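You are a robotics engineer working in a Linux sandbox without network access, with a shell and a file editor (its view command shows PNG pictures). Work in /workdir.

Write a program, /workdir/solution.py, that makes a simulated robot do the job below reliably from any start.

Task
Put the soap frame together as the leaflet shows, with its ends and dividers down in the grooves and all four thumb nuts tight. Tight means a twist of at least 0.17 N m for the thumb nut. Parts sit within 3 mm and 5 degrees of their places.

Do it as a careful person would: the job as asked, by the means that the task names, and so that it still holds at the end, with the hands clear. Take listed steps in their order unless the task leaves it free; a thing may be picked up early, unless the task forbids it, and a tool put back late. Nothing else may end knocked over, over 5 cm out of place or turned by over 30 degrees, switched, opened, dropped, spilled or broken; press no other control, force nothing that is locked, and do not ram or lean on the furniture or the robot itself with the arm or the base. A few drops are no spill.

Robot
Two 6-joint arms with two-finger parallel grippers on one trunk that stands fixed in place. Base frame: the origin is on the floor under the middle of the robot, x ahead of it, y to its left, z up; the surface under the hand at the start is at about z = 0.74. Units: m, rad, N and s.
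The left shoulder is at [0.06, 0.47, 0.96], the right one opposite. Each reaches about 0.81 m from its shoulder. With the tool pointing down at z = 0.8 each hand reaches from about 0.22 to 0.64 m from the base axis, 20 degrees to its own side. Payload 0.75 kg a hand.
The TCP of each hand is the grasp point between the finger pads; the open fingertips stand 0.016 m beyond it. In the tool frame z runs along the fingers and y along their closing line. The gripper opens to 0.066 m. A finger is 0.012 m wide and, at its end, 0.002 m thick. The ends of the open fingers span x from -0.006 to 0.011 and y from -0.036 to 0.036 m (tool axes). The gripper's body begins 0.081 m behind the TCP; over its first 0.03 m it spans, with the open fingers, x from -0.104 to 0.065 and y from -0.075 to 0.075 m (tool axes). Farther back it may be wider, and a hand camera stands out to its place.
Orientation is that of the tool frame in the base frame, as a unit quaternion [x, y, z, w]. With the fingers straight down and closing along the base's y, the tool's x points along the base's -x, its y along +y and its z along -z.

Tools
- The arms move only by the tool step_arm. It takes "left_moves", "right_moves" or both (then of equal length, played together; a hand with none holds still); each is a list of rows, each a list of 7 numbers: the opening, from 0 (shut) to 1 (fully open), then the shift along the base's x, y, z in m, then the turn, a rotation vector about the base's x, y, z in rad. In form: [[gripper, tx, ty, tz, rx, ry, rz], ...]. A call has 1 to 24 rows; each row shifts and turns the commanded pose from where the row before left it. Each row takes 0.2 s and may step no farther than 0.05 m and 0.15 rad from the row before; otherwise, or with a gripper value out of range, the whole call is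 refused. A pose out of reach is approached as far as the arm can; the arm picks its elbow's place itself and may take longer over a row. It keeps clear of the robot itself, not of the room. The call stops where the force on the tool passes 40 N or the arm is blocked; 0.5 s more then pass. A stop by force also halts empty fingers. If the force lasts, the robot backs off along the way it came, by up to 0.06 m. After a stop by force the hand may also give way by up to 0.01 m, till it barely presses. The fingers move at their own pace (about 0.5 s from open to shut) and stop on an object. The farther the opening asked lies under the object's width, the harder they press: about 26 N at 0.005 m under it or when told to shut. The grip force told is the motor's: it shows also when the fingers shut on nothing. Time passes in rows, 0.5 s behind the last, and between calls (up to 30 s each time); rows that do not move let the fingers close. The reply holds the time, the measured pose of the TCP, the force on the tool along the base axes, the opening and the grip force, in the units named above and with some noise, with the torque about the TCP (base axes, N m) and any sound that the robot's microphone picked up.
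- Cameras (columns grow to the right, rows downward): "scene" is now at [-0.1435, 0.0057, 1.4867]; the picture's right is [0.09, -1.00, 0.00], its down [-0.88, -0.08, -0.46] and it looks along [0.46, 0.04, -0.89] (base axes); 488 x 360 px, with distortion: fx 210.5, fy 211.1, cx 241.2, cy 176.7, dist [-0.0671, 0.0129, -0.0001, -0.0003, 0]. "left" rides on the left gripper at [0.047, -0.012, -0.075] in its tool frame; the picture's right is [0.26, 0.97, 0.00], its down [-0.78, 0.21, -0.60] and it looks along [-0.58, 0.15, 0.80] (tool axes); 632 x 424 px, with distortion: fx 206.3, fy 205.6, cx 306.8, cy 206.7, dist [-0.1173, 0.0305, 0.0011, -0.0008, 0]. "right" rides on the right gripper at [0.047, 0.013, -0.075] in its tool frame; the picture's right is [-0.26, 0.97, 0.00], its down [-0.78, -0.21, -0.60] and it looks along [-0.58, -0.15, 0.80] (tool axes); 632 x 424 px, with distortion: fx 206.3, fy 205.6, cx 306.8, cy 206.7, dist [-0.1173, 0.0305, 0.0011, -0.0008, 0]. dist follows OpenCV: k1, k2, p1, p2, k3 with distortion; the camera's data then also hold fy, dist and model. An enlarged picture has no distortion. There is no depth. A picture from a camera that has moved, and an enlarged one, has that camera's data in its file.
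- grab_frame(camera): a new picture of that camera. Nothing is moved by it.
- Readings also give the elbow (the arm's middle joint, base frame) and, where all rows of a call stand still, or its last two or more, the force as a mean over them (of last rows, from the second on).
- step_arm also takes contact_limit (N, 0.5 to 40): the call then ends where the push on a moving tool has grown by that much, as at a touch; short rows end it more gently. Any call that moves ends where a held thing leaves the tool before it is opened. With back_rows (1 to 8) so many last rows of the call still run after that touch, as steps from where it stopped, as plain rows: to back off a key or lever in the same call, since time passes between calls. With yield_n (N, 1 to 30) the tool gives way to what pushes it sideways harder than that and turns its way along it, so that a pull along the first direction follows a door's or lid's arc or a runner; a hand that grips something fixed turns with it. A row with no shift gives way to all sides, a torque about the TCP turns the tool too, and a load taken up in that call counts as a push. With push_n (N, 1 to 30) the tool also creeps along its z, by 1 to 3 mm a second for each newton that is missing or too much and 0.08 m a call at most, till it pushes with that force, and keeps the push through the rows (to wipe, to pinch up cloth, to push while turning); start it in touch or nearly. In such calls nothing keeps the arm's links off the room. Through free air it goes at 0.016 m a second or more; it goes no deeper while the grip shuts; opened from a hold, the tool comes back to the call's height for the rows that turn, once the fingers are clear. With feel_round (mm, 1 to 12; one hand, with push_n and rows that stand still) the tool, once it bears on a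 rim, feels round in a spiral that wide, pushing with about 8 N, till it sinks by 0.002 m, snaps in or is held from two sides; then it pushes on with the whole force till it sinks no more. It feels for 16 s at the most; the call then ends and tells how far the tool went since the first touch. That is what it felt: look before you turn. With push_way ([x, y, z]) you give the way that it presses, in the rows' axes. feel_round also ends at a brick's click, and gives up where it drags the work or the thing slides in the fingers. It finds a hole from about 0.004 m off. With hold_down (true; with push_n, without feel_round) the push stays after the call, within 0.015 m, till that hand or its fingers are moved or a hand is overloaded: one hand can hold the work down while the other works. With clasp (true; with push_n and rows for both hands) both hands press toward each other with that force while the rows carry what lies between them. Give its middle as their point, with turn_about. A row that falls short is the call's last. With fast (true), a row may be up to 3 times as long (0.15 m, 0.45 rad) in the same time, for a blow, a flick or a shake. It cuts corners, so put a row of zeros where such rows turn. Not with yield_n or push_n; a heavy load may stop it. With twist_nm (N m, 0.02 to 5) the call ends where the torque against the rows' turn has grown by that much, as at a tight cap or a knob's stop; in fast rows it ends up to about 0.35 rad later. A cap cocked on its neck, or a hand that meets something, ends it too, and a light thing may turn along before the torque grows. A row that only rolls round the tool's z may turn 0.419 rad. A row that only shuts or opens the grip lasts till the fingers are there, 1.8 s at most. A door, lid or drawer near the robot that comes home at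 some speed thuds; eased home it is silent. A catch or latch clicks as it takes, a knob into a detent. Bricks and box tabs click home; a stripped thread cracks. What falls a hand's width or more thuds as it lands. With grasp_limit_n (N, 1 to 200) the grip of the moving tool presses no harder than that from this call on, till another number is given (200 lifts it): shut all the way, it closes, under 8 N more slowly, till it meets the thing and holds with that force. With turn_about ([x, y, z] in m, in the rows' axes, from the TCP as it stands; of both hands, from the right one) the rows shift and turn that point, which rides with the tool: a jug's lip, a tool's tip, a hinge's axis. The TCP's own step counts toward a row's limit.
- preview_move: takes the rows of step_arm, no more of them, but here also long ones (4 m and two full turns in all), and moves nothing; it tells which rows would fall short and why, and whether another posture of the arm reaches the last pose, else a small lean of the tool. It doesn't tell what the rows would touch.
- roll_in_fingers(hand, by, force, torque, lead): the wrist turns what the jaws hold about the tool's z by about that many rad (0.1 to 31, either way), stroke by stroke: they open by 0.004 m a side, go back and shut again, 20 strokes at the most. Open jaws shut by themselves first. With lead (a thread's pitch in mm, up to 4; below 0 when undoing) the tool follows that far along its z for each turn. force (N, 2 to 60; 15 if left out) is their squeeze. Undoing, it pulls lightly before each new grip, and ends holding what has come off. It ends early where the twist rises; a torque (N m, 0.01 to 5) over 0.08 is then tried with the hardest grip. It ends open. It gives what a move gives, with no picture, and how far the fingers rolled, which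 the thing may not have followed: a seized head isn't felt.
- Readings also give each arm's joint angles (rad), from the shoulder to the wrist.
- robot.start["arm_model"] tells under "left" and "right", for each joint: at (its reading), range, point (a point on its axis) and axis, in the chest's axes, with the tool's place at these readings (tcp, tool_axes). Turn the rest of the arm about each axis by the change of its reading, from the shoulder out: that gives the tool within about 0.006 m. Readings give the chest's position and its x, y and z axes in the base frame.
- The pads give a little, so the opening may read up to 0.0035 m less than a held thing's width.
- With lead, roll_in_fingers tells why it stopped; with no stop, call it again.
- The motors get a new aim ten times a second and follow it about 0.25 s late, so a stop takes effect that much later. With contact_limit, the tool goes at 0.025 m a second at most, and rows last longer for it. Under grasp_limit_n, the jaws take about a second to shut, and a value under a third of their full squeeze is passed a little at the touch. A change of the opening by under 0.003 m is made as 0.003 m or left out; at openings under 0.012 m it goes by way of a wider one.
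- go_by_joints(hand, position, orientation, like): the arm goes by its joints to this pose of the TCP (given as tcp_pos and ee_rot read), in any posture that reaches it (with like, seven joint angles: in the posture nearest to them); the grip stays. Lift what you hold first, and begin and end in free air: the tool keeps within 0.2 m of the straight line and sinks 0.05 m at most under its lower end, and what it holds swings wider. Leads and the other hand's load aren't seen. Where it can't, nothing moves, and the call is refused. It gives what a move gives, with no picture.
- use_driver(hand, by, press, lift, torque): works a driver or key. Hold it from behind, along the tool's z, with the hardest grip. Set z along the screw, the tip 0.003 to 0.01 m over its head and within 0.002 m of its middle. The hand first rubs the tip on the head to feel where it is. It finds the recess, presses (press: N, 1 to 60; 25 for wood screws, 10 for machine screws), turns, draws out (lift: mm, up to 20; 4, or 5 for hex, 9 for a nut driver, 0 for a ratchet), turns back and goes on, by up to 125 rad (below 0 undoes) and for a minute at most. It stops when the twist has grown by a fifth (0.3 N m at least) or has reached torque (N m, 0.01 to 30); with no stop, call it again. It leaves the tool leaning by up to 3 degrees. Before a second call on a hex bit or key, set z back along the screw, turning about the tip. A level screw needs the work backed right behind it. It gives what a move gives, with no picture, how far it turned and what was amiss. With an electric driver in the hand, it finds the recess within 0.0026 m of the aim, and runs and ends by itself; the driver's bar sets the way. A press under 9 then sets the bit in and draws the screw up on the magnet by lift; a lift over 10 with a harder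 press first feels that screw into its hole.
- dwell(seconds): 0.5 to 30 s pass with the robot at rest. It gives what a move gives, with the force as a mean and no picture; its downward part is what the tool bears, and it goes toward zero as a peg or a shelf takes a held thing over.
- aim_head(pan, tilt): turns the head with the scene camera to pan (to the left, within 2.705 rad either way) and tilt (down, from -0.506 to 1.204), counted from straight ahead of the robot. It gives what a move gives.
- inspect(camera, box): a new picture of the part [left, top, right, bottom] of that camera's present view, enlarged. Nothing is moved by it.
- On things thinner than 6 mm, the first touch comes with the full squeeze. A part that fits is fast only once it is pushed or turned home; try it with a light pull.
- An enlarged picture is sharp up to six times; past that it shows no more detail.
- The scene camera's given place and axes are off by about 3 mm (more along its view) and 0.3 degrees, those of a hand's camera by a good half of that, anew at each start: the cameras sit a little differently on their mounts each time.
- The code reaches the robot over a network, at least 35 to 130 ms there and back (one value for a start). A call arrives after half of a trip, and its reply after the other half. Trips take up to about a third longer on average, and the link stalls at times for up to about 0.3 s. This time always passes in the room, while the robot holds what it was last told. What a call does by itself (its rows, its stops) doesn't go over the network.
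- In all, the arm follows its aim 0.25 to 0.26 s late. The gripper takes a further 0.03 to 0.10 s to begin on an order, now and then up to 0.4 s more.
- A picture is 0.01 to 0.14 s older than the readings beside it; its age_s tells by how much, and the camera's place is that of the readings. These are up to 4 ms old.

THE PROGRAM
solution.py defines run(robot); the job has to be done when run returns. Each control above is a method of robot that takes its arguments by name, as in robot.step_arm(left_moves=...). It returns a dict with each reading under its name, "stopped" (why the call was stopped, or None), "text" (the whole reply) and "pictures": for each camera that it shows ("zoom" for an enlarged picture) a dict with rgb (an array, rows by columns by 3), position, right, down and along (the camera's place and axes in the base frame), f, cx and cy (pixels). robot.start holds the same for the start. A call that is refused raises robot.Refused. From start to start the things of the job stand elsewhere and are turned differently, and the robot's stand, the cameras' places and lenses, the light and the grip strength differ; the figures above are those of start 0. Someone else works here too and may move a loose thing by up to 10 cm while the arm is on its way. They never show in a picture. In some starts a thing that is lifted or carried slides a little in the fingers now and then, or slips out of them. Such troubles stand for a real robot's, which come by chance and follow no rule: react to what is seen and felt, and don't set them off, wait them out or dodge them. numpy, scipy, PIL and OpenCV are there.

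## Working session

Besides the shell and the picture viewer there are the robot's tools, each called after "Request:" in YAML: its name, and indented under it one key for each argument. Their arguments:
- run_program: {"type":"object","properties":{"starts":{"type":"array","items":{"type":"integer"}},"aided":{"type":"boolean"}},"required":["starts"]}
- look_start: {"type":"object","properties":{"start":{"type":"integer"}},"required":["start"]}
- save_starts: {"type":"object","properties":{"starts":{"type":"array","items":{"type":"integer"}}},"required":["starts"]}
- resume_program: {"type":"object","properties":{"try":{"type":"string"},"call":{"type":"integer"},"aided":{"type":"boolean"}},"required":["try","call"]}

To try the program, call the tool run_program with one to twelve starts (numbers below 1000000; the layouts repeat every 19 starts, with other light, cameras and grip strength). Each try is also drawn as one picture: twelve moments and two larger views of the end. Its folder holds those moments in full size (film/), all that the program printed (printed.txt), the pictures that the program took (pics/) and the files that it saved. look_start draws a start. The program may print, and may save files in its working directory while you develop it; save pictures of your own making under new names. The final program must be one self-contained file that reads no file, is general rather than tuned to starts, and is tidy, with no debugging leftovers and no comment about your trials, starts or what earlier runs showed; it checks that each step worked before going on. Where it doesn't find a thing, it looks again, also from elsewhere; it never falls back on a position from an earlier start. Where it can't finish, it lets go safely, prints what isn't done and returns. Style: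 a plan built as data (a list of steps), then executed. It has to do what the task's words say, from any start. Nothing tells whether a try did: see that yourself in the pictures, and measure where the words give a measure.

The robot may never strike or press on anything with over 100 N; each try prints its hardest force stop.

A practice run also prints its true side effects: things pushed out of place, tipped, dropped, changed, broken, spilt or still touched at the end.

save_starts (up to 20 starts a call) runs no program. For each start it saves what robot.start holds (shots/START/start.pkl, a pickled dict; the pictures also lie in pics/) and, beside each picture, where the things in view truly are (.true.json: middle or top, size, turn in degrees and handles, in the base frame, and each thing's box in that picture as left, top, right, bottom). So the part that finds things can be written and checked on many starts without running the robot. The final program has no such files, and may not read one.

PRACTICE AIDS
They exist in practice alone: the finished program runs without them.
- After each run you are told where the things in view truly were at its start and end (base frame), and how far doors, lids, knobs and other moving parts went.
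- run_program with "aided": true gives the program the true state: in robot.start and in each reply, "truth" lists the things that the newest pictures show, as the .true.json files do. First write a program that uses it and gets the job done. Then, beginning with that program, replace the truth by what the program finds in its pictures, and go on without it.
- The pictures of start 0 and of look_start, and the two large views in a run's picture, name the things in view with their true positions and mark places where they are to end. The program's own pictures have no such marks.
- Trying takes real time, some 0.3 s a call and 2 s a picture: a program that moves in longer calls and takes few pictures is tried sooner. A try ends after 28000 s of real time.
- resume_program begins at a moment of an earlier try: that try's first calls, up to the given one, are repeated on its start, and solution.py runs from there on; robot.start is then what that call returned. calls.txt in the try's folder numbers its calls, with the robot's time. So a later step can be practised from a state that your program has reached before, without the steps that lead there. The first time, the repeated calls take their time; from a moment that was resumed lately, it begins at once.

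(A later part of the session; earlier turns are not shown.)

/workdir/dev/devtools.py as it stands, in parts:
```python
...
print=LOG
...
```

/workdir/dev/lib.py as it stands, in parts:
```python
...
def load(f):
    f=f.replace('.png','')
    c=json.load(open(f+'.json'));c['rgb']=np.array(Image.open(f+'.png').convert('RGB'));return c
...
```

```bash
cd /workdir && cat src/j_fitter.py; cat build.sh; cat dev/cfg.py; cat dev/devtools.py
```

```text
# ---------------------------------------------------------------- putting parts in their seats

# How well a part is lined up before it is lowered, in the base's axes.
AIM = {"side": spread([0.3, 0.3, 1.5], [0.5, 0.5, 0.15]), "end": spread([0.3, 0.3, 1.5], [0.7, 0.7, 0.4]),
       "divider": spread([0.3, 0.3, 1.5], [0.7, 0.7, 0.4]), "nut": spread([0.35, 0.35, 1.5], [1.2, 1.2, 6])}
# How far a part that has entered its seat can be from where it should end.
RELEASED = {"side": spread([0.6, 0.6, 2], [0.3, 0.7, 0.25]), "end": spread([0.8, 0.4, 2], [0.1, 1, 0.4]),
            "divider": spread([0.8, 0.4, 2], [0.1, 1, 0.4]), "nut": spread([0.8, 0.8, 2], [1, 1, 0])}
HOVER, NEAR, FAR = 0.004, 0.042, 0.08


class Fitter(Bench):
    """The handling of parts; Router chooses among these actions."""

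    def shut(self, hand, kind, grasp):
        hand.grip(0)
        hand.send([hand.aim])
        if not -0.0036 < hand.width - span(kind, grasp) < 0.004 or hand.width < 0.0012:
            width = hand.width
            hand.grip(opening_for(kind, grasp))
            raise Setback(f"the {hand.name} fingers shut to {width / MM:.1f} mm, which does not fit the {kind}")

    def standing_off(self, hand, tool, back):
        """The pose from which to come at the tool pose: behind it, or more above it if the arm needs."""
        starts = (shifted(tool, back * unit(Z * upward - tool[:3, 2])) for upward in (0, 0.5, 1, 2, 9))
        return next((start for start in starts if hand.reaches(start, 0.002)), shifted(tool, Z * NEAR))

    def approach(self, hand, part, grasp):
        """Comes up to a part, looking twice on the way, and tells whether it lies as was thought."""
        self.make_way(hand)
        hand.opening, thought = opening_for(part.kind, grasp), part.pose
        self.travel(hand, self.raised(hand, part.pose @ grasp @ pose(-Z * FAR), 0))
        self.look_at_part(hand, part, 1.3, lean=0)
        if norm(offset(thought, part.pose)[3:]) < 15 * DEG:
            self.travel(hand, self.standing_off(hand, part.pose @ grasp, NEAR))
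            self.look_at_part(hand, part, 0.6, lean=2 * (part.kind in GROOVES))
        return norm(offset(thought, part.pose)[3:]) < 15 * DEG

    def look_at_part(self, hand, part, doubt, lean):
        if part.home is not None:
            self.look(hand, (), doubt)
        elif part.kind != "nut" and abs(part.pose[2, :3]).max() > 0.9999:
            self.look(hand, (), doubt, {part: sliding(part.pose, 2, 1) + spread(0, [lean, 0, 0])})
        else:
            self.look(hand, self.close_up(hand, part), doubt, {part: spread(2.5, [4, 4, 4 * (part.kind != "nut")])})

    def close_in(self, hand, part, grasp):
        """Lines the hand up where it stands off, brings it onto the part and shuts it."""
        goal = part.pose @ grasp
        hand.settle(self.standing_off(hand, goal, NEAR), spread([3, 3, 6], 2), PAD, tries=3)
        hand.move(goal, pace=0.008)
        print(self.link.n, " closed in", show(gap(goal, hand.pose)))  # DEV
        if norm(hand.place - goal[:3, 3]) > 0.012:
            raise Setback(f"the {hand.name} fingers do not get round the {part.kind}")
        hand.settle(goal, spread([0.9, 0.9, 1.2], 1), PAD, tries=4)
        self.shut(hand, part.kind, grasp)

    def pick(self, hand, part, turn, grasp):
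        """Picks the part up, unless it proves to lie so that the grasp has to be chosen anew."""
        part.attach(None)
        part.pose = part.pose @ turn
        if self.approach(hand, part, grasp):
            self.close_in(hand, part, grasp)
            hand.take(part)
            self.rise(hand, 0.1)

    def slide_base(self, hand, side, grasp, goal):
        """Draws the frame over the board by one of its sides, leading by as much as it drags."""
        base, most_lead = self.scene.base, spread([12, 12, 0], [0, 0, 4])
        if not self.approach(hand, side, grasp):
            return
        self.close_in(hand, side, grasp)
        held = inv(hand.pose) @ base.pose
        end = goal @ inv(held)
        hand.move(end, pace=0.005, free=False)
        print(self.link.n, " dragged", show(gap(hand.pose, end)))  # DEV
        hand.move(displaced(end, np.clip(gap(hand.pose, end), -most_lead, most_lead)), pace=0.005, free=False)
        print(self.link.n, " led", show(gap(hand.pose, end)))  # DEV
        hand.move(shifted(hand.pose, -0.003 * (goal @ side.home)[:3, 1]), free=False)
        hand.relax()
        base.pose = level((*(hand.pose @ held)[:2, 3], BOARD_Z), yaw_of(hand.pose @ held))
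        hand.grip(opening_for("side", grasp))
        self.rise(hand, 0.06)
        self.look(hand, self.close_up(hand, base), 1, {base: sliding(base.pose, 5, 3)})
        print(self.link.n, " slid, off by", show(offset(goal, base.pose)))  # DEV

    def hand_over(self, giver, taker, grasp, at):
        part = giver.held
        self.make_way(giver)
        self.travel(giver, at @ giver.grasp)
        self.look(giver, self.close_up(giver, part))
        taker.opening = opening_for(part.kind, grasp)
        for back, doubt in ((0.07, 1.2), (NEAR, 0.5)):
            self.travel(taker, part.pose @ grasp @ pose(-Z * back))
            self.look(taker, self.close_up(taker, part), doubt, {giver: spread(1.5, 0.4), giver.pads: in_fingers(1) / 3})
        self.close_in(taker, part, grasp)
        self.let_go(giver)
        taker.take(part)
        giver.move(giver.pose @ pose(-Z * 0.06))

    def set_down(self, hand, at):
        part = hand.held
        self.make_way(hand)
        self.travel(hand, shifted(at @ hand.grasp, Z * 0.03))
        self.look(hand, self.close_up(hand, part))
        hand.move(shifted(at @ hand.grasp, Z * 0.006), pace=0.008)
        hand.sink(part.place[2] - at[2, 3] + MM, inv(hand.grasp)[:3, 3])
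        self.let_go(hand)
        part.pose = level((*part.place[:2], BOARD_Z), yaw_of(part.pose))
        hand.move(self.raised(hand, hand.pose @ pose(-Z * 0.05), 0), pace=0.012)

    def aim_over(self, hand, seat, turn, height):
        return seat.pose @ pose(Z * height) @ turn @ hand.grasp

    def look_at_seat(self, hand, seat, doubt):
        self.look(hand, self.close_up(hand, hand.held), doubt)
        if seat.kind in GROOVES:
            seat.follow([b for b in self.scene.with_riders(self.scene.base) if b.kind == "side"])

    def insert(self, hand, seat, turn):
        part = hand.held
        self.make_way(hand)
        self.travel(hand, self.aim_over(hand, seat, turn, seat.gates[0] + 0.025))
        self.look_at_seat(hand, seat, 1)
        for gate in seat.gates:
            self.pass_gate(hand, seat, turn, gate)
        if part.kind != "nut":
            self.lower(hand, seat, turn)
        self.let_go(hand)
        self.rise(hand, 0.05)
        part.pose = seat.landing @ turn
        if not self.confirm(hand, seat, part, (0, 0.04, -0.04)):
            raise Setback(f"the {part.kind} is not down in its seat")

    def confirm(self, hand, seat, part, viewpoints):
        """Looks whether the part is down in the seat: from where the hand is (0), or from so far along the frame."""
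        start = part.pose
        for along in viewpoints:
            if along:
                self.hover(hand, seat.place + self.scene.base.pose[:3, 0] * along + Z * (part.shape.high[2] + 0.06))
            part.pose = start
            self.look(hand, self.close_up(hand, part), 1 if along else 0.6, {part: RELEASED[part.kind]})
            print(self.link.n, " left at", show(offset(seat.pose @ seat.nearest_turn(part), part.pose)))  # DEV
            if seat.bears(part):
                seat.accept(part)
                return True
        return False

    def pass_gate(self, hand, seat, turn, gate):
        """Lines the part up just over a gate and sinks it past; where it catches, tries again."""
        part = hand.held
        for attempt in range(8):
            hand.move(self.aim_over(hand, seat, turn, gate + HOVER), pace=0.008, free=gate == seat.gates[0])
            self.look_at_seat(hand, seat, 0.4)
            probe, foot = pose(rng.normal(size=3) * (1, 1, 0) * 0.1 * MM * attempt), inv(hand.grasp)[:3, 3]
            n = self.link.n  # DEV
            hand.settle(self.aim_over(hand, seat, probe @ turn, gate), AIM[part.kind], foot, hover=HOVER)
            before = show(offset(seat.pose @ turn, part.pose))  # DEV
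            hand.sink(seat.heights(part).mean() - gate + 0.005, foot)
            print(self.link.n, " settled in", self.link.n - n - 1, before, "sunk", show(offset(seat.pose @ turn, part.pose)))  # DEV
            if seat.heights(part).mean() < gate - 0.002:
                self.look_at_seat(hand, seat, 0.6)
                print(self.link.n, " seen", show(offset(seat.pose @ turn, part.pose)))  # DEV
                if seat.heights(part).max() < gate - 0.0018 and seat.lines_up(part):
                    return
            print(self.link.n, " CAUGHT")  # DEV
            hand.sink(seat.heights(part).min() - gate - HOVER, foot)
        raise Setback(f"the {part.kind} does not enter its seat")

    def lower(self, hand, seat, turn):
        """Slides a part down to the base.  A side is left at the outer end of its play, which
        makes room for the plates."""
        part, stalls = hand.held, 0
        while (height := seat.heights(part).mean()) > 0.0012:
            if stalls > 2:
                raise Setback(f"the {part.kind} sticks on its way down")
            outward = pose(-Y * 0.7 * MM * (part.kind == "side" and height < 0.03))
            aim = self.aim_over(hand, seat, outward @ turn, max(height - 0.016, 0.003) if height > 0.007 else -0.0015)
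            hand.move(aim, pace=0.006, free=False)
            print(self.link.n, "  down", show(offset(seat.pose @ turn, part.pose)))  # DEV
            if seat.heights(part).mean() > max(height - 0.008, 0.7 * height) or not seat.lines_up(part):
                stalls += 1
                hand.relax()
                self.look_at_seat(hand, seat, 0.6)

    def carry_out(self, choice):
        if choice.cost == np.inf:
            raise Setback("the arms find no way to do it")
        self.dev_action(choice)  # DEV
        getattr(self, choice.action)(*choice.arguments)


#!/bin/bash
# usage: build.sh [extra file]
cd /workdir; cat src/[a-y]_*.py dev/devtools.py $1 > solution.py; python3 -m py_compile solution.py
STOP=99

import pickle, time
np.set_printoptions(precision=2,suppress=True,linewidth=200)
def show(t): return np.r_[t[:3]/MM,t[3:]/DEG]
KIND={'studded frame base':'base','grooved side':'side','end board':'end','divider':'divider','thumb nut':'nut','soap frame work board':'board'}
def from_truth(tr):
    return [Body(KIND[t['name']],level([*t['centre'][:2],BOARD_Z if KIND[t['name']]=='board' else t['foot_top_z'][0]],(t['yaw']+(90 if KIND[t['name']] in('end','divider') else 0))*DEG)) for t in tr if t['name'] in KIND]
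def draw(fit,name,k=1.5):
    out=[];i=0
    for e in fit.sets:
        im=cv2.resize(e.view.rgb.clip(0,255).astype('u1'),None,fx=k,fy=k,interpolation=cv2.INTER_CUBIC)
        for p in e.pixels:
            cv2.circle(im,tuple(int(v) for v in ((p+0.5)*k-0.5)*16),16,(0,255,0) if fit.matched[i] else (255,0,0),-1,cv2.LINE_AA,4);i+=1
        out.append(np.pad(im,((0,int(424*k)-im.shape[0]),(0,int(632*k)-im.shape[1]),(0,0))))
    if not out: return
    if len(out)%2: out.append(out[0]*0)
    cv2.imwrite(name,np.vstack([np.hstack(out[i:i+2]) for i in range(0,len(out),2)])[...,::-1])
np.set_printoptions(precision=1)
def _dev_look(self,hand,fit,loose):
    draw(fit,f'fit{self.link.n:04d}.jpg',1.0)
    e=(gap(hand.read,hand.pose).reshape(2,3)@hand.heading(hand.read)).ravel()
    LOG(self.link.n,'  look',hand.name[0],'derr',show(e-hand.error),'sh %.2f'%fit.share(),*[f"{f.kind}:{show(offset(pose(PAD),f.local)) if f.kind=='pads' else ''}{fit.share(*[b for b in fit.tally if b.rides_on(f)]):.2f}" for f in loose])
def _dev_survey(self,views):
    sc=self.scene
    f=Fit(views,sc.things(),sc.scenery(),{sc.board:spread(0,0)},wide=False);draw(f,f'survey{self.link.n:04d}.jpg',1.0)
    print(self.link.n,'survey lost',[b.kind for b in sc.lost],'leaflet',sc.leaflet.place[:2]*1000,round(yaw_of(sc.leaflet.pose)/DEG))
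    LOG(' '.join(f"{b.kind[:2]}{b.place*1000}y{yaw_of(b.pose)/DEG:.0f}t{np.arccos(np.clip(b.pose[2,2],-1,1))/DEG:.0f}s{f.share(b):.2f}" for b in sc.things() if b.parent is None))
def gs(g): return f"({carry(g,PAD)[0]/MM:.0f},{np.arctan2(g[2,0],-g[2,2])/DEG:.0f})"
def _dev_action(self,c):
    save(self)
    a=c.arguments
    print(self.link.n,'t%.0f'%self.link.last.get('time_s',0),c.action,getattr(a[0],'name',''),'%.0f'%c.cost,'' if c.action in('move_aside','make_room') else gs(a[3]) if c.action=='pick' else gs(a[2]) if c.action=='hand_over' else gs(a[0].grasp) if a[0].held else '')
Bench.dev_look,Bench.dev_survey,Bench.dev_action=_dev_look,_dev_survey,_dev_action
def _dev_truth(self,kind):
    T=[t for t in self.link.last.get('truth') or [] if KIND.get(t['name'])==kind]
    if not T: return ''
    t=min(T,key=lambda t:min(norm(h.place-t['centre']) for h in self.hands));return f"T{t['centre']}{t['yaw']:.0f},{t['tilt']}"
Bench.dev_truth=_dev_truth
import builtins,io,os,glob,traceback
def LOG(*a,**k):
    with open('detail.txt','a') as f: builtins.print(*a,**k,file=f)
print=LOG
def bodies_of(job):
    sc=job.scene
    return [sc.leaflet,*sc.kit,job.head.camera,*job.scene.seats.values(),*[b for h in job.hands for b in (h,h.pads,h.eye.camera)]]
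def state_of(job):
    B=bodies_of(job);ix=lambda b:None if b is None else B.index(b)
    st=dict(n=job.link.n,step=job.dev_step,lost=[ix(b) for b in job.scene.lost],B=[{k:(('B',ix(v)) if isinstance(v,Body) else v) for k,v in vars(b).items() if k in('local','parent','held','part','error','learned','aim','opening','tight','home')} for b in B])
    return st
def save(job): pickle.dump(state_of(job),open(f'state{job.link.n:04d}.pkl','wb'))
def restore(job,st):
    B=bodies_of(job)
    for b,d in zip(B,st['B']):
        for k,v in d.items(): setattr(b,k,B[v[1]] if isinstance(v,tuple) else v)
    job.scene.lost={B[i] for i in st['lost']};job.link.n=st['n']
_look=Bench.look
def _snap(self,hand,views=(),doubt=1.0,loose=None):
    if SNAP:
        B=bodies_of(self);st=state_of(self)
        st.update(reading=self.link.reading,hand=B.index(hand),views=[(v.number,B.index(v.camera)) for v in views],wide=self.link.n+1,doubt=doubt,loose={B.index(b):a for b,a in (loose or {}).items()})
        pickle.dump(st,open(f'look{self.link.n+1:04d}.pkl','wb'))
    return _look(self,hand,views,doubt,loose)
Bench.look=_snap;SNAP=True
_zoom=Eye.zoom
def _z(self,*a,**k):
    v=_zoom(self,*a,**k);v.number=self.link.n;return v
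Eye.zoom=_z
class Fake:
    def __init__(s,robot,start): s.r=robot;s.start=start
    def __getattr__(s,n): return getattr(s.r,n)
RESUME=None;STOP=99;EXP=None
def run(robot):
    t0=time.time();first=0
    if RESUME:
        d=f'/workdir/runs/{RESUME[0]}/';job=Job(Fake(robot,pickle.load(open(d+'start.pkl','rb'))))
        st=pickle.load(open(d+f'state{RESUME[1]:04d}.pkl','rb'));restore(job,st);first=st['step']
        for h in job.hands: h.take_reading(robot.start)
    else: job=Job(robot)
    job.link.last=robot.start;job.link.reading={k:v for k,v in robot.start.items() if k!='pictures'}
    pickle.dump(job.link.robot.start,open('start.pkl','wb'))
    try:
        job.dev_step=first
        if EXP: return EXP(job)
        for i,step in list(enumerate(PLAN))[first:STOP]:
            job.dev_step=i;save(job);print('==',i,step[0].__name__,*step[1:],'call',job.link.n,'real %.0f cpu %.0f'%(time.time()-t0,time.process_time()))
            if not attempt(job,step): builtins.print('GAVE UP at',i,step[1:]);break
        if STOP>50: attempt(job,(Job.stand_clear,),tries=3);builtins.print(job.undone())
    except Exception: print(traceback.format_exc());builtins.print('CRASH',traceback.format_exc()[-300:])
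    finally:
        save(job);pickle.dump(job.link.log,open('log.pkl','wb'));builtins.print('real %.0f cpu %.0f'%(time.time()-t0,time.process_time()))
```

```bash
cd /workdir && cat dev/sub.py; cat dev/rem.py; OMP_NUM_THREADS=1 python3 dev/rem.py 023 2>&1 | cut -c1-330 | head -30; cat dev/tw.py; cat dev/ang.py
```

```text
def sub(f,a,b,n=1):
    f=f if '/' in f else __import__('glob').glob(f'/workdir/src/{f}_*.py')[0]
    s=open(f).read();assert s.count(a)>=1,(f,a);open(f,'w').write(s.replace(a,b) if n==0 else s.replace(a,b,n))
def between(f,a,b,new):
    f=f if '/' in f else __import__('glob').glob(f'/workdir/src/{f}_*.py')[0]
    s=open(f).read();i=s.index(a);j=s.index(b,i+1) if b else len(s);open(f,'w').write(s[:i]+new+s[j:])
import pickle,sys,glob,re,collections
for d in sorted(sum((glob.glob(f'/workdir/runs/{a}*') for a in sys.argv[1:]),[])):
    C=collections.defaultdict(list)
    for e in pickle.load(open(d+'/log.pkl','rb')):
        if e[1]=='call' and e[2] in('step_arm','go_by_joints','dwell'):
            for l in e[4]['text'].split('\n'):
                if not re.match(r'(left_|right_|time_s|chest|head|truth|$|\w+ joints allow)',l): C[re.sub(r'[-\d.]+','#',l)[:48]].append(e[0])
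    print(d[-11:],*[f"{k} {v[:4]}{len(v)};" for k,v in C.items()])
023_start39
023_start41
023_start42 right hand out of reach, approached as far as th [222]1;
023_start43
023_start46 stopped in row # (left hand): the held thing lef [553]1;
023_start47 right hand out of reach, approached as far as th [297]1; stopped in row # (left hand): the held thing lef [829, 1282, 1343]3;
023_start48
023_start49 stopped in row # (right hand): the held thing le [756]1;
023_start52 right hand out of reach, approached as far as th [346]1;
023_start55
import re,glob,sys
for f in sorted(glob.glob(f'/workdir/runs/{sys.argv[1]}_start*/detail.txt')):
    o=f.split('/')[-2][9:]+':'
    for l in open(f):
        if l.startswith('==') and 'screw_down' in l: o+='\n  '
        if 'nut z' in l: o+='|'
        m=re.search(r'twist (-?[\d.]+)',l)
        if m: o+=' '+str(round(float(m.group(1))*100))
    print(o.replace('\n  ',' ##'))
# nut turn against the base since it took the thread, beside the twist read
import re,glob,sys,pickle,numpy as np
P=[]
for d in sorted(glob.glob(f'/workdir/runs/{sys.argv[1]}_start*')):
    R={e[0]:e[4] for e in pickle.load(open(d+'/log.pkl','rb')) if e[1]=='call'}
    def rel(n,at):
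        for m in range(n,n-40,-1):
            T=R[m].get('truth') or []
            b=[t for t in T if 'base' in t['name']];N=[t for t in T if 'nut' in t['name'] and np.linalg.norm(np.array(t['centre'])-at)<0.03]
            if b and N: return N[0]['yaw']-b[0]['yaw']
        return np.nan
    o=d.split('/')[-1][9:]+':';z=None;L=open(d+'/detail.txt').read().split('\n')
    for l in L:
        if l.startswith('=='):
            if z is not None: o+=' END%.0f ##'%((z-rel(int(l.split('call')[1].split()[0]),at)+180)%360-180)
            z=None
        if 'nut z' in l:
            at=np.array(eval(re.search(r'T(\[.*?\])',l).group(1)));first=True;top=-99
            if z is None: z=rel(int(l.split()[0]),at)
        m=re.search(r'twist (-?[\d.]+)',l)
        if m:
            a=(z-rel(int(l.split()[0]),at)+180)%360-180;t=float(m.group(1))
            if a>top: o+=f"{' |' if first else ''} {a:.0f}:{t*100:.0f}";top=a;P.append((a,t))
            first=False
    print(o)
P=np.array(P)
print([(a,round(P[abs(P[:,0]-a)<1.1,1].mean(),2)) for a in range(-2,19,2) if (abs(P[:,0]-a)<1.1).any()])
```

```bash
cd /workdir && cat src/a_geom.py src/b_kit.py
```

```text
"""Assemble the soap frame: two sides, two ends, three dividers, four thumb nuts.

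The arms are soft and their readings are some degrees off, so every part and both
hands are located by fitting edge models of the kit to the camera pictures.  The
job itself is the list PLAN at the end of this file.
"""
import collections
import contextlib
import functools
import itertools

import cv2
import numpy as np
from scipy.spatial import ConvexHull
from scipy.spatial.transform import Rotation
from scipy.stats.qmc import Halton

# ---------------------------------------------------------------- rigid motions

MM = 0.001
DEG = np.pi / 180
X, Y, Z = np.eye(3)
HALF_TURN = np.diag([-1.0, -1.0, 1.0, 1.0])
norm = np.linalg.norm


def unit(v):
    return v / norm(v, axis=-1, keepdims=True)


def wrap(angle, period=2 * np.pi):
    return (angle + period / 2) % period - period / 2


def rot(vector):
    return cv2.Rodrigues(np.asarray(vector, float))[0]


def rotvec(matrix):
    return Rotation.from_matrix(matrix).as_rotvec()


def pose(position=(0, 0, 0), rotation=None):
    t = np.eye(4)
    t[:3, 3] = position
    if rotation is not None:
        t[:3, :3] = rotation
    return t


def level(position, yaw):
    return pose(position, rot(Z * yaw))


def yaw_of(t):
    return np.arctan2(t[1, 0], t[0, 0])


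def lean_of(t):
    return np.arccos(np.clip(abs(t[2, 2]), 0, 1))


def inv(t):
    return pose(-t[:3, :3].T @ t[:3, 3], t[:3, :3].T)


def carry(t, points):
    return np.asarray(points, float) @ t[:3, :3].T + t[:3, 3]


def shifted(t, shift):
    return pose(shift) @ t


def nudged(t, step):
    """The pose moved by a shift and a turn that are given in its own axes."""
    return t @ pose(step[:3], rot(step[3:]))


def offset(a, b):
    """The step for which nudged(a, step) is b."""
    d = inv(a) @ b
    return np.r_[d[:3, 3], rotvec(d[:3, :3])]


def gap(a, b):
    """Shift and turn from pose a to pose b, in the base's axes."""
    return np.r_[b[:3, 3] - a[:3, 3], rotvec(b[:3, :3] @ a[:3, :3].T)]


def displaced(t, step):
    """The pose b for which gap(t, b) is the step."""
    return pose(t[:3, 3] + step[:3], rot(step[3:]) @ t[:3, :3])


def spread(shift, turn):
    """Six standard deviations, from millimetres and degrees."""
    return np.r_[np.ones(3) * shift * MM, np.ones(3) * turn * DEG]


def sliding(at, shift, turn):
    """The spread of a thing at this pose that can only slide and turn on a level surface."""
    return (spread([shift, shift, 0], [0, 0, turn]).reshape(2, 3) @ at[:3, :3] ** 2).ravel()


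def slides(shift, shift_pitch, degrees, degree_pitch):
    """A grid of steps on a level surface, the least first."""
    shifts = np.arange(-shift, shift + MM, shift_pitch)
    steps = itertools.product(shifts, shifts, [0], [0], [0], np.arange(-degrees, degrees + 1, degree_pitch) * DEG)
    return sorted(map(np.array, steps), key=lambda step: norm(step * (1, 1, 0, 0, 0, 0.15)))


# ---------------------------------------------------------------- the kit

TABLE_Z = 0.740
BOARD = np.array([0.84, 0.34, 0.009])
BOARD_Z = TABLE_Z + BOARD[2]
BASE, BASE_ROUNDING = np.array([0.27, 0.13, 0.02]), 0.002
STUD_X, STUD_Y, STUD_R, SHANK_TOP, STUD_TOP = 0.117, 0.044, 0.003, 0.076, 0.093
SIDE_LENGTH, SIDE_THICK, WALL = 0.26, 0.018, 0.06
HOLE_R, GROOVE_DEPTH, GROOVE_PLAY = 0.0038, 0.005, 0.0016
PLATE_WIDTH, PLATE_ROUNDING = 0.078, 0.001
THICK = {"side": SIDE_THICK, "end": 0.009, "divider": 0.004, "nut": 0.024}
GROOVES = {"end": (-0.094, 0.094), "divider": (-0.046, 0.0, 0.046)}
RACK = [(kind, 0.185 + 0.046 * i, -0.08) for i, kind in enumerate(["end"] * 2 + ["divider"] * 3)]
RAIL = np.array([0.006, 0.06, 0.014])
LEAFLET, LEAFLET_SLOPE = np.array([0.42, 0.193, 0.265]), 60 * DEG
FULL_OPENING, PAD = 0.066, np.array([0.0035, 0, 0.008])
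NUT_R, KNURL_R, NUT_TOP, COLLAR_R, COLLAR_TOP, BORE_R = 0.01185, 0.0124, 0.016, 0.0078, 0.0052, 0.0041
THREAD_START, PITCH = 0.0062, 0.001

# Each material's kind of tint, and its usual colour on faces that look up and on the others.
ANY, DARK, LIGHT, WOOD, TEAL, BRASS = range(6)
COLOURS = {
    "table": (LIGHT, (185, 188, 185), (185, 188, 185)),
    "board": (DARK, (92, 106, 104), (75, 65, 48)),
    "white": (LIGHT, (215, 215, 210), (120, 121, 115)),
    "wood": (WOOD, (208, 168, 115), (120, 92, 52)),
    "rail": (WOOD, (130, 105, 72), (70, 56, 36)),
    "teal": (TEAL, (58, 170, 162), (22, 85, 78)),
    "brass": (BRASS, (200, 170, 70), (105, 85, 28)),
    "steel": (ANY, (170, 170, 168), (135, 135, 132)),
    "hole": (ANY, (50, 35, 18), (50, 35, 18)),
    "paper": (ANY, (200, 200, 198), (200, 200, 198)),
    "ink": (ANY, (110, 110, 108), (110, 110, 108)),
    "finger": (ANY, (35, 35, 35), (35, 35, 35)),
    "robot": (ANY, (35, 35, 35), (35, 35, 35)),
}
MATERIALS = list(COLOURS)
TINTS = np.array([tint for tint, *_ in COLOURS.values()])
PALETTE = np.array([colours for _, *colours in COLOURS.values()], float).reshape(-1, 3)


class Shape:
    """Convex solids, the main one first, which hide and colour things, and the edges to look for."""

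    def __init__(self):
        self.solids, self.edges, self.rings, self.rods, self.fillets = [], [], [], [], []
        self.corners, self.wire = np.zeros((2, 0, 3))

    def solid(self, material, points):
        hull = ConvexHull(np.array(points, float))
        points, planes = hull.points[hull.vertices], np.unique(hull.equations.round(7), axis=0)
        middle = (points.min(0) + points.max(0)) / 2
        self.solids.append((planes, middle, norm(points - middle, axis=1).max(), MATERIALS.index(material)))
        if len(self.solids) == 1:
            cloud = middle + (Halton(3, seed=0).random(100) - 0.5) * np.ptp(points, axis=0)
            self.bulk, self.tint = cloud[(cloud @ planes[:, :3].T + planes[:, 3]).max(1) < 0], COLOURS[material][0]
        self.corners = np.vstack([self.corners, points])
        self.low, self.high = self.corners.min(0), self.corners.max(0)
        self.middle, self.radius = (self.low + self.high) / 2, norm(self.high - self.low) / 2
        wire = [self.wire]
        for face, plane, neighbours in zip(hull.simplices, hull.equations, hull.neighbors):
            for k in np.flatnonzero(hull.equations[neighbours, :3] @ plane[:3] < 0.999):
                a, b = hull.points[np.delete(face, k)]
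                wire.append(np.linspace(a, b, min(int(norm(b - a) / 0.005) + 2, 50)))
        wire = np.vstack(wire)
        self.wire = wire[np.unique((wire / 0.002).round(), axis=0, return_index=True)[1]]
        return self

    def distance(self, points, most):
        """How near the points come, at least; `most` if they all stay farther off."""
        points = points[((points > self.low - most) & (points < self.high + most)).all(1)]
        for planes, *_ in self.solids if len(points) else ():
            most = min(most, (planes[:, :3] @ points.T + planes[:, 3:]).max(0).min())
        return most

    def box(self, material, low, high):
        return self.solid(material, list(itertools.product(*zip(low, high))))

    def outline(self, polygon, low, high):
        for a, b in zip(polygon, polygon[1:] + polygon[:1]):
            self.edges += [((*a, low), (*b, low)), ((*a, high), (*b, high)), ((*a, low), (*a, high))]
        return self

    def block(self, material, low, high):
        polygon = [(low[0], low[1]), (high[0], low[1]), (high[0], high[1]), (low[0], high[1])]
        return self.box(material, low, high).outline(polygon, low[2], high[2])

    def rounded_block(self, material, low, high, radius):
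        core = np.array(list(itertools.product(*zip(low + radius, high - radius))))
        fan = [rot(axis * k * np.pi / 6) @ np.roll(axis, 1) for axis in (X, Y, Z) for k in range(12)]
        for a, b in itertools.combinations(core, 2):
            if np.count_nonzero(a != b) == 1:
                self.fillets.append((a, b, radius, unit(np.sign(a - (low + high) / 2) * (a == b))))
        return self.solid(material, [corner + radius * way for corner in core for way in fan])

    def lathed(self, material, x, y, profile):
        """A solid round a vertical axis; its profile is a list of heights and radii."""
        angles = np.arange(24) * np.pi / 12
        return self.solid(material, [(x + r * np.cos(a), y + r * np.sin(a), z) for a in angles for z, r in profile])

    def cylinder(self, material, x, y, radius, low, high, rings=(), flanks=True):
        self.rings += [(x, y, z, radius) for z in rings]
        if flanks:
            self.rods.append((x, y, low, high, radius))
        return self.lathed(material, x, y, [(low, radius), (high, radius)])

    def samples(self, eye, pitch):
        """For each edge: points on it, `pitch` radians apart as seen from eye, and their tangents."""
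        segments = list(self.edges)
        for x, y, low, high, radius in self.rods:
            across = radius * unit(np.array([eye[1] - y, x - eye[0]]))
            for dx, dy in (across, -across):
                segments.append(((x + dx, y + dy, low), (x + dx, y + dy, high)))
        for a, b, radius, crease in self.fillets:
            grazing = unit(np.cross(b - a, eye - a))
            cosine = grazing @ crease
            out = radius * (grazing * np.sign(cosine) if abs(cosine) > 0.7 else crease)
            segments.append((a + out, b + out))
        for a, b in np.array(segments, float).reshape(-1, 2, 3):
            nearest = a + (b - a) * np.clip((eye - a) @ (b - a) / norm(b - a) ** 2, 0, 1)
            pitches = norm(np.cross(b - a, nearest - eye)) / norm(nearest - eye) ** 2 / pitch
            n = int(min(pitches + 1.5, 3 * pitches, 200))
            yield a + np.outer((np.arange(n) + 0.5) / max(n, 1), b - a), np.tile(unit(b - a), (n, 1))
        for x, y, z, radius in self.rings:
            n = int(np.clip(12 * radius / norm(eye - (x, y, z)) / pitch, 6, 48))
            angles = np.arange(n) * 2 * np.pi / n
            out = np.c_[np.cos(angles), np.sin(angles), np.zeros(n)]
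            yield (x, y, z) + radius * out, np.cross(Z, out)


def rack_shape():
    shape = Shape()
    for kind, x, y in RACK:
        for sign in (-1, 1):
            foot = np.array([x + sign * (THICK[kind] + GROOVE_PLAY + RAIL[0]) / 2, y, 0])
            shape.block("rail", foot - RAIL * (0.5, 0.5, 0), foot + RAIL * (0.5, 0.5, 1))
    return shape


def base_shape():
    shape = Shape().rounded_block("white", BASE * (-0.5, -0.5, 0), BASE * (0.5, 0.5, 1), BASE_ROUNDING)
    for x, y in itertools.product((-STUD_X, STUD_X), (-STUD_Y, STUD_Y)):
        shape.cylinder("steel", x, y, STUD_R, BASE[2], STUD_TOP)
    return shape


def side_shape():
    """Its length lies along x and its grooves open toward +y."""
    x, y = SIDE_LENGTH / 2, SIDE_THICK / 2
    floor = y - GROOVE_DEPTH
    cuts = sorted(middle + sign * (THICK[kind] + GROOVE_PLAY) / 2
                  for kind in GROOVES for middle in GROOVES[kind] for sign in (-1, 1))
    shape = Shape().box("wood", (-x, -y, 0), (x, floor, WALL))
    for a, b in np.reshape([-x, *cuts, x], (-1, 2)):
        shape.box("wood", (a, floor, 0), (b, y, WALL))
    polygon = [(x, y), (x, -y), (-x, -y), (-x, y)]
    for a, b in np.reshape(cuts, (-1, 2)):
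        polygon += [(a, y), (a, floor), (b, floor), (b, y)]
    for hole in (-STUD_X, STUD_X):
        shape.cylinder("hole", hole, 0, HOLE_R, -2e-5, WALL + 2e-5, rings=(0, WALL), flanks=False)
    return shape.outline(polygon, 0, WALL)


def plate_shape(kind, material):
    """Its width lies along x and its thickness along y."""
    size = np.array([PLATE_WIDTH, THICK[kind], WALL])
    return Shape().rounded_block(material, size * (-0.5, -0.5, 0), size * (0.5, 0.5, 1), PLATE_ROUNDING)


def nut_shape():
    profile = [(COLLAR_TOP, KNURL_R), (NUT_TOP - 0.8 * MM, KNURL_R), (NUT_TOP, NUT_R)]
    shape = Shape().lathed("brass", 0, 0, profile)
    shape.rings += [(0, 0, COLLAR_TOP, KNURL_R), (0, 0, NUT_TOP, NUT_R)]
    shape.rods.append((0, 0, COLLAR_TOP, NUT_TOP - MM, KNURL_R))
    shape.cylinder("brass", 0, 0, COLLAR_R, 0, COLLAR_TOP, rings=(0,))
    return shape.cylinder("hole", 0, 0, BORE_R, -2e-5, NUT_TOP + 2e-5, rings=(0, NUT_TOP), flanks=False)


def leaflet_shape():
    """It stands like a roof with its ridge along x; the face toward -y is ruled into panels."""
    x, y, z = LEAFLET * (0.5, 0.5, 1)
    gable = (-y, 0), (y, 0), (z / np.tan(LEAFLET_SLOPE) - y, z)
    shape = Shape().solid("paper", [(end, *point) for end in (-x, x) for point in gable])
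    face = pose((0, -y, 0), rot(X * LEAFLET_SLOPE))
    columns, rows = np.linspace(-0.201, 0.201, 5), np.linspace(0.011, 0.275, 3)
    lines = [((u, rows[0], 0), (u, rows[-1], 0), X) for u in columns]
    for a, b, across in np.array(lines + [((columns[0], v, 0), (columns[-1], v, 0), Y) for v in rows]):
        borders = [carry(face, (a + side * across, b + side * across)) for side in (-2 * MM, 2 * MM)]
        shape.solid("ink", np.vstack([np.vstack(borders) + lift * Z for lift in (0, MM / 2)])).edges += borders
    return shape


def trunk_shape():
    """The deck and the pedestals that the arms stand on."""
    shape = Shape().box("robot", (-0.2, -0.66, 0.79), (0.193, 0.66, 0.825))
    for y in (-0.47, 0.47):
        shape.cylinder("robot", 0.06, y, 0.11, 0.82, 0.845).cylinder("robot", 0.06, y, 0.075, 0.82, 1.0)
    return shape


def finger_points(sections, width, sign):
    return [(x * MM, sign * (width / 2 + y * MM), z * MM) for z, xs, ys in sections for x in xs for y in ys]


def fingertip_shape():
    """The ends of the open fingers, with the edges that their own camera sees."""
    shape = Shape()
    for sign in (-1, 1):
        p = finger_points([FINGERTIP, (-6, (-8.6, 13.3), (1.7, 10.5))], FULL_OPENING, sign)
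        shape.solid("finger", p).edges += [(p[4], p[0]), (p[0], p[2]), (p[2], p[3]), (p[3], p[7])]
    return shape


@functools.lru_cache(maxsize=None)
def gripper_shape(millimetres, margin=0.0):
    """Fingers, rail, both cameras and wrist of a gripper at this opening, in the tool's axes."""
    shape = Shape()
    for sign, sections in itertools.product((-1, 1), FINGER):
        shape.solid("robot", finger_points(sections, millimetres * MM, sign))
    for low, high in GRIPPER_BOXES * MM:
        shape.box("robot", low - margin, high + margin)
    return shape


# In millimetres and the tool's axes; a finger's cross-section is its z, x span and y span.
FINGERTIP = (16, (-1.2, 8.8), (-0.2, 1.4))
FINGER = [[FINGERTIP, (-45, (-22, 22), (4, 27))],
          [(-35, (-18, 22), (4, 24)), (-50, (-27, 31), (4, 27)), (-73, (-19, 22), (4, 27))]]
GRIPPER_BOXES = np.array([[(-25, -75, -101), (30, 75, -73)], [(30, -25, -94), (65, 25, -68)],
                          [(-113, -23, -137), (-20, 23, -93)], [(-36, -36, -225), (36, 36, -101)]])
SHAPES = {"board": Shape().block("board", BOARD * (-0.5, -0.5, -1), BOARD * (0.5, 0.5, 0)),
          "rack": rack_shape(), "base": base_shape(), "side": side_shape(), "nut": nut_shape(),
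          "end": plate_shape("end", "wood"), "divider": plate_shape("divider", "teal"),
          "leaflet": leaflet_shape(), "trunk": trunk_shape(), "fingertips": fingertip_shape(),
          "table": Shape().box("table", (0, -0.7, TABLE_Z - 0.2), (1.0, 0.9, TABLE_Z)),
          "limb": Shape().box("robot", (-0.03, -0.03, -0.03), (0.03, 0.03, 0.33))}


def clearance(shape, at, bodies, most=0.03):
    """The least gap between a shape at this pose and the bodies; `most` if it is wider."""
    middle, wire = carry(at, shape.middle), carry(at, shape.wire)
    for body in bodies:
        other, there = body.shape, body.pose
        if norm(carry(there, other.middle) - middle) < shape.radius + other.radius + most:
            most = other.distance(carry(inv(there), wire), most)
            most = shape.distance(carry(inv(at) @ there, other.wire), most)
    return most


class Body:
    """Something with a pose, given in its parent's axes or else in the base frame.  A part
    that sits in the frame also has a home, the middle of its play there."""

    def __init__(self, kind, local=None, parent=None):
        self.kind, self.shape, self.parent = kind, SHAPES.get(kind), parent
        self.local = np.eye(4) if local is None else local
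        self.home = None

    @property
    def pose(self):
        return self.local if self.parent is None else self.parent.pose @ self.local

    @pose.setter
    def pose(self, value):
        self.local = value if self.parent is None else inv(self.parent.pose) @ value

    @property
    def place(self):
        return self.pose[:3, 3]

    def attach(self, parent):
        now = self.pose
        self.parent = parent
        self.pose = now

    def rides_on(self, other):
        return self is other or (self.parent is not None and self.parent.rides_on(other))
```

```bash
cd /workdir && python3 - <<'E'
import pickle
for r,n in(('023_start42',222),('023_start47',297),('023_start47',829)):
    for e in pickle.load(open(f'runs/{r}/log.pkl','rb')):
        if e[1]=='call' and e[0]==n:
            print([l for l in e[4]['text'].split('\n') if not l.startswith(('left_','right_','truth','chest','head'))], e[4]['stopped'], e[4]['right_joint angles'])
E
OMP_NUM_THREADS=1 python3 dev/tw.py 023 | cut -c1-420
```

```text
['time_s: 258.3', 'right hand out of reach, approached as far as the arm can: row 3 (row 3: joint 5 at its end (1 is at the shoulder); short by 0.025 m and 0.0 rad)', "right joints allow a turn about the tool's z of: [5.585, -0.349]"] None [0.44, 0.583, 0.0, 1.335, 0.483, 2.189, -2.576]
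['time_s: 315.2', 'right hand out of reach, approached as far as the arm can: row 3 (row 3: joint 5 at its end (1 is at the shoulder); short by 0.007 m and 0.0 rad)', "right joints allow a turn about the tool's z of: [5.585, -0.349]"] None [0.407, 0.642, 0.0, 1.258, 0.401, 2.187, -2.602]
['time_s: 889.5', "left joints allow a turn about the tool's z of: [2.443, -3.491]", 'stopped in row 4 (left hand): the held thing left the tool; the commanded pose is now the measured one'] stopped in row 4 (left hand): the held thing left the tool; the commanded pose is now the measured one [-0.599, -0.428, 0.0, 2.028, -0.005, 1.534, -0.546]
39: ##|||||||| 18 26 21 37 ##|||||||| 23 30 ##|||||||| 34 ##|||||||| 28 33
41: ##|||||||| 17 18 17 27 35 ##|||||||| 18 27 27 33 ##|||||||| 17 13 22 23 25 28 40 ##|||||||| 21 41
42: ##||||||| 16| 18 18 17 35 ##|||||||| 23 20 14 10 8| 34 ##|||||||| 31 ##||||||| 18| 29 28 17 14 11| 24 35
43: ##|||||||| 18 10 27 32 ##||||||| 17| 17 25 33 ##|||||||| 32 ##|||||||| 30
46: ##|||||||| 15 23 15 10 7 2|| 14 19 31 ##|||||||| 18 34 ##|||||||| 15 19 23 25 29 35 ##|||||||| 31
47: ##|||||||| 19 14 18 18 25 21 9| 22 31 ##|||||||| 25 25 26 20 15 6| 23 21 23 18 5| 22 25 20 17 1 ##|||||||| 17 26 12|| 20 17 10 9 6|| 17 18 19 12 12 10| 20 28 10| 27 14 14 ##|||||||| 24 28 24 21 20 17| 17 27 18 15 14 9
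48: ##||||||| 16 19 22| 29 31 ##|||||||| 25 31 ##||||||| 23| 24 33 ##|||||||| 15 12 15 20 23 32
49: ##|||||||| 24 35 ##|||||||| 28 36 ##|||||||| 25 35 ##|||||||| 29 26 24 9| 33
52: ##||||||| 15| 24 37 ##|||||||| 24 34 ##|||||||| 18 21 24 27 24 22 10| 29 27 22 7 ##|||||||| 24 34
55: ##|||||||| 16 32 ##|||||||| 33 ##||||||| 17 1 0 -2 -1| 24 35 ##|||||||| 29 30
```

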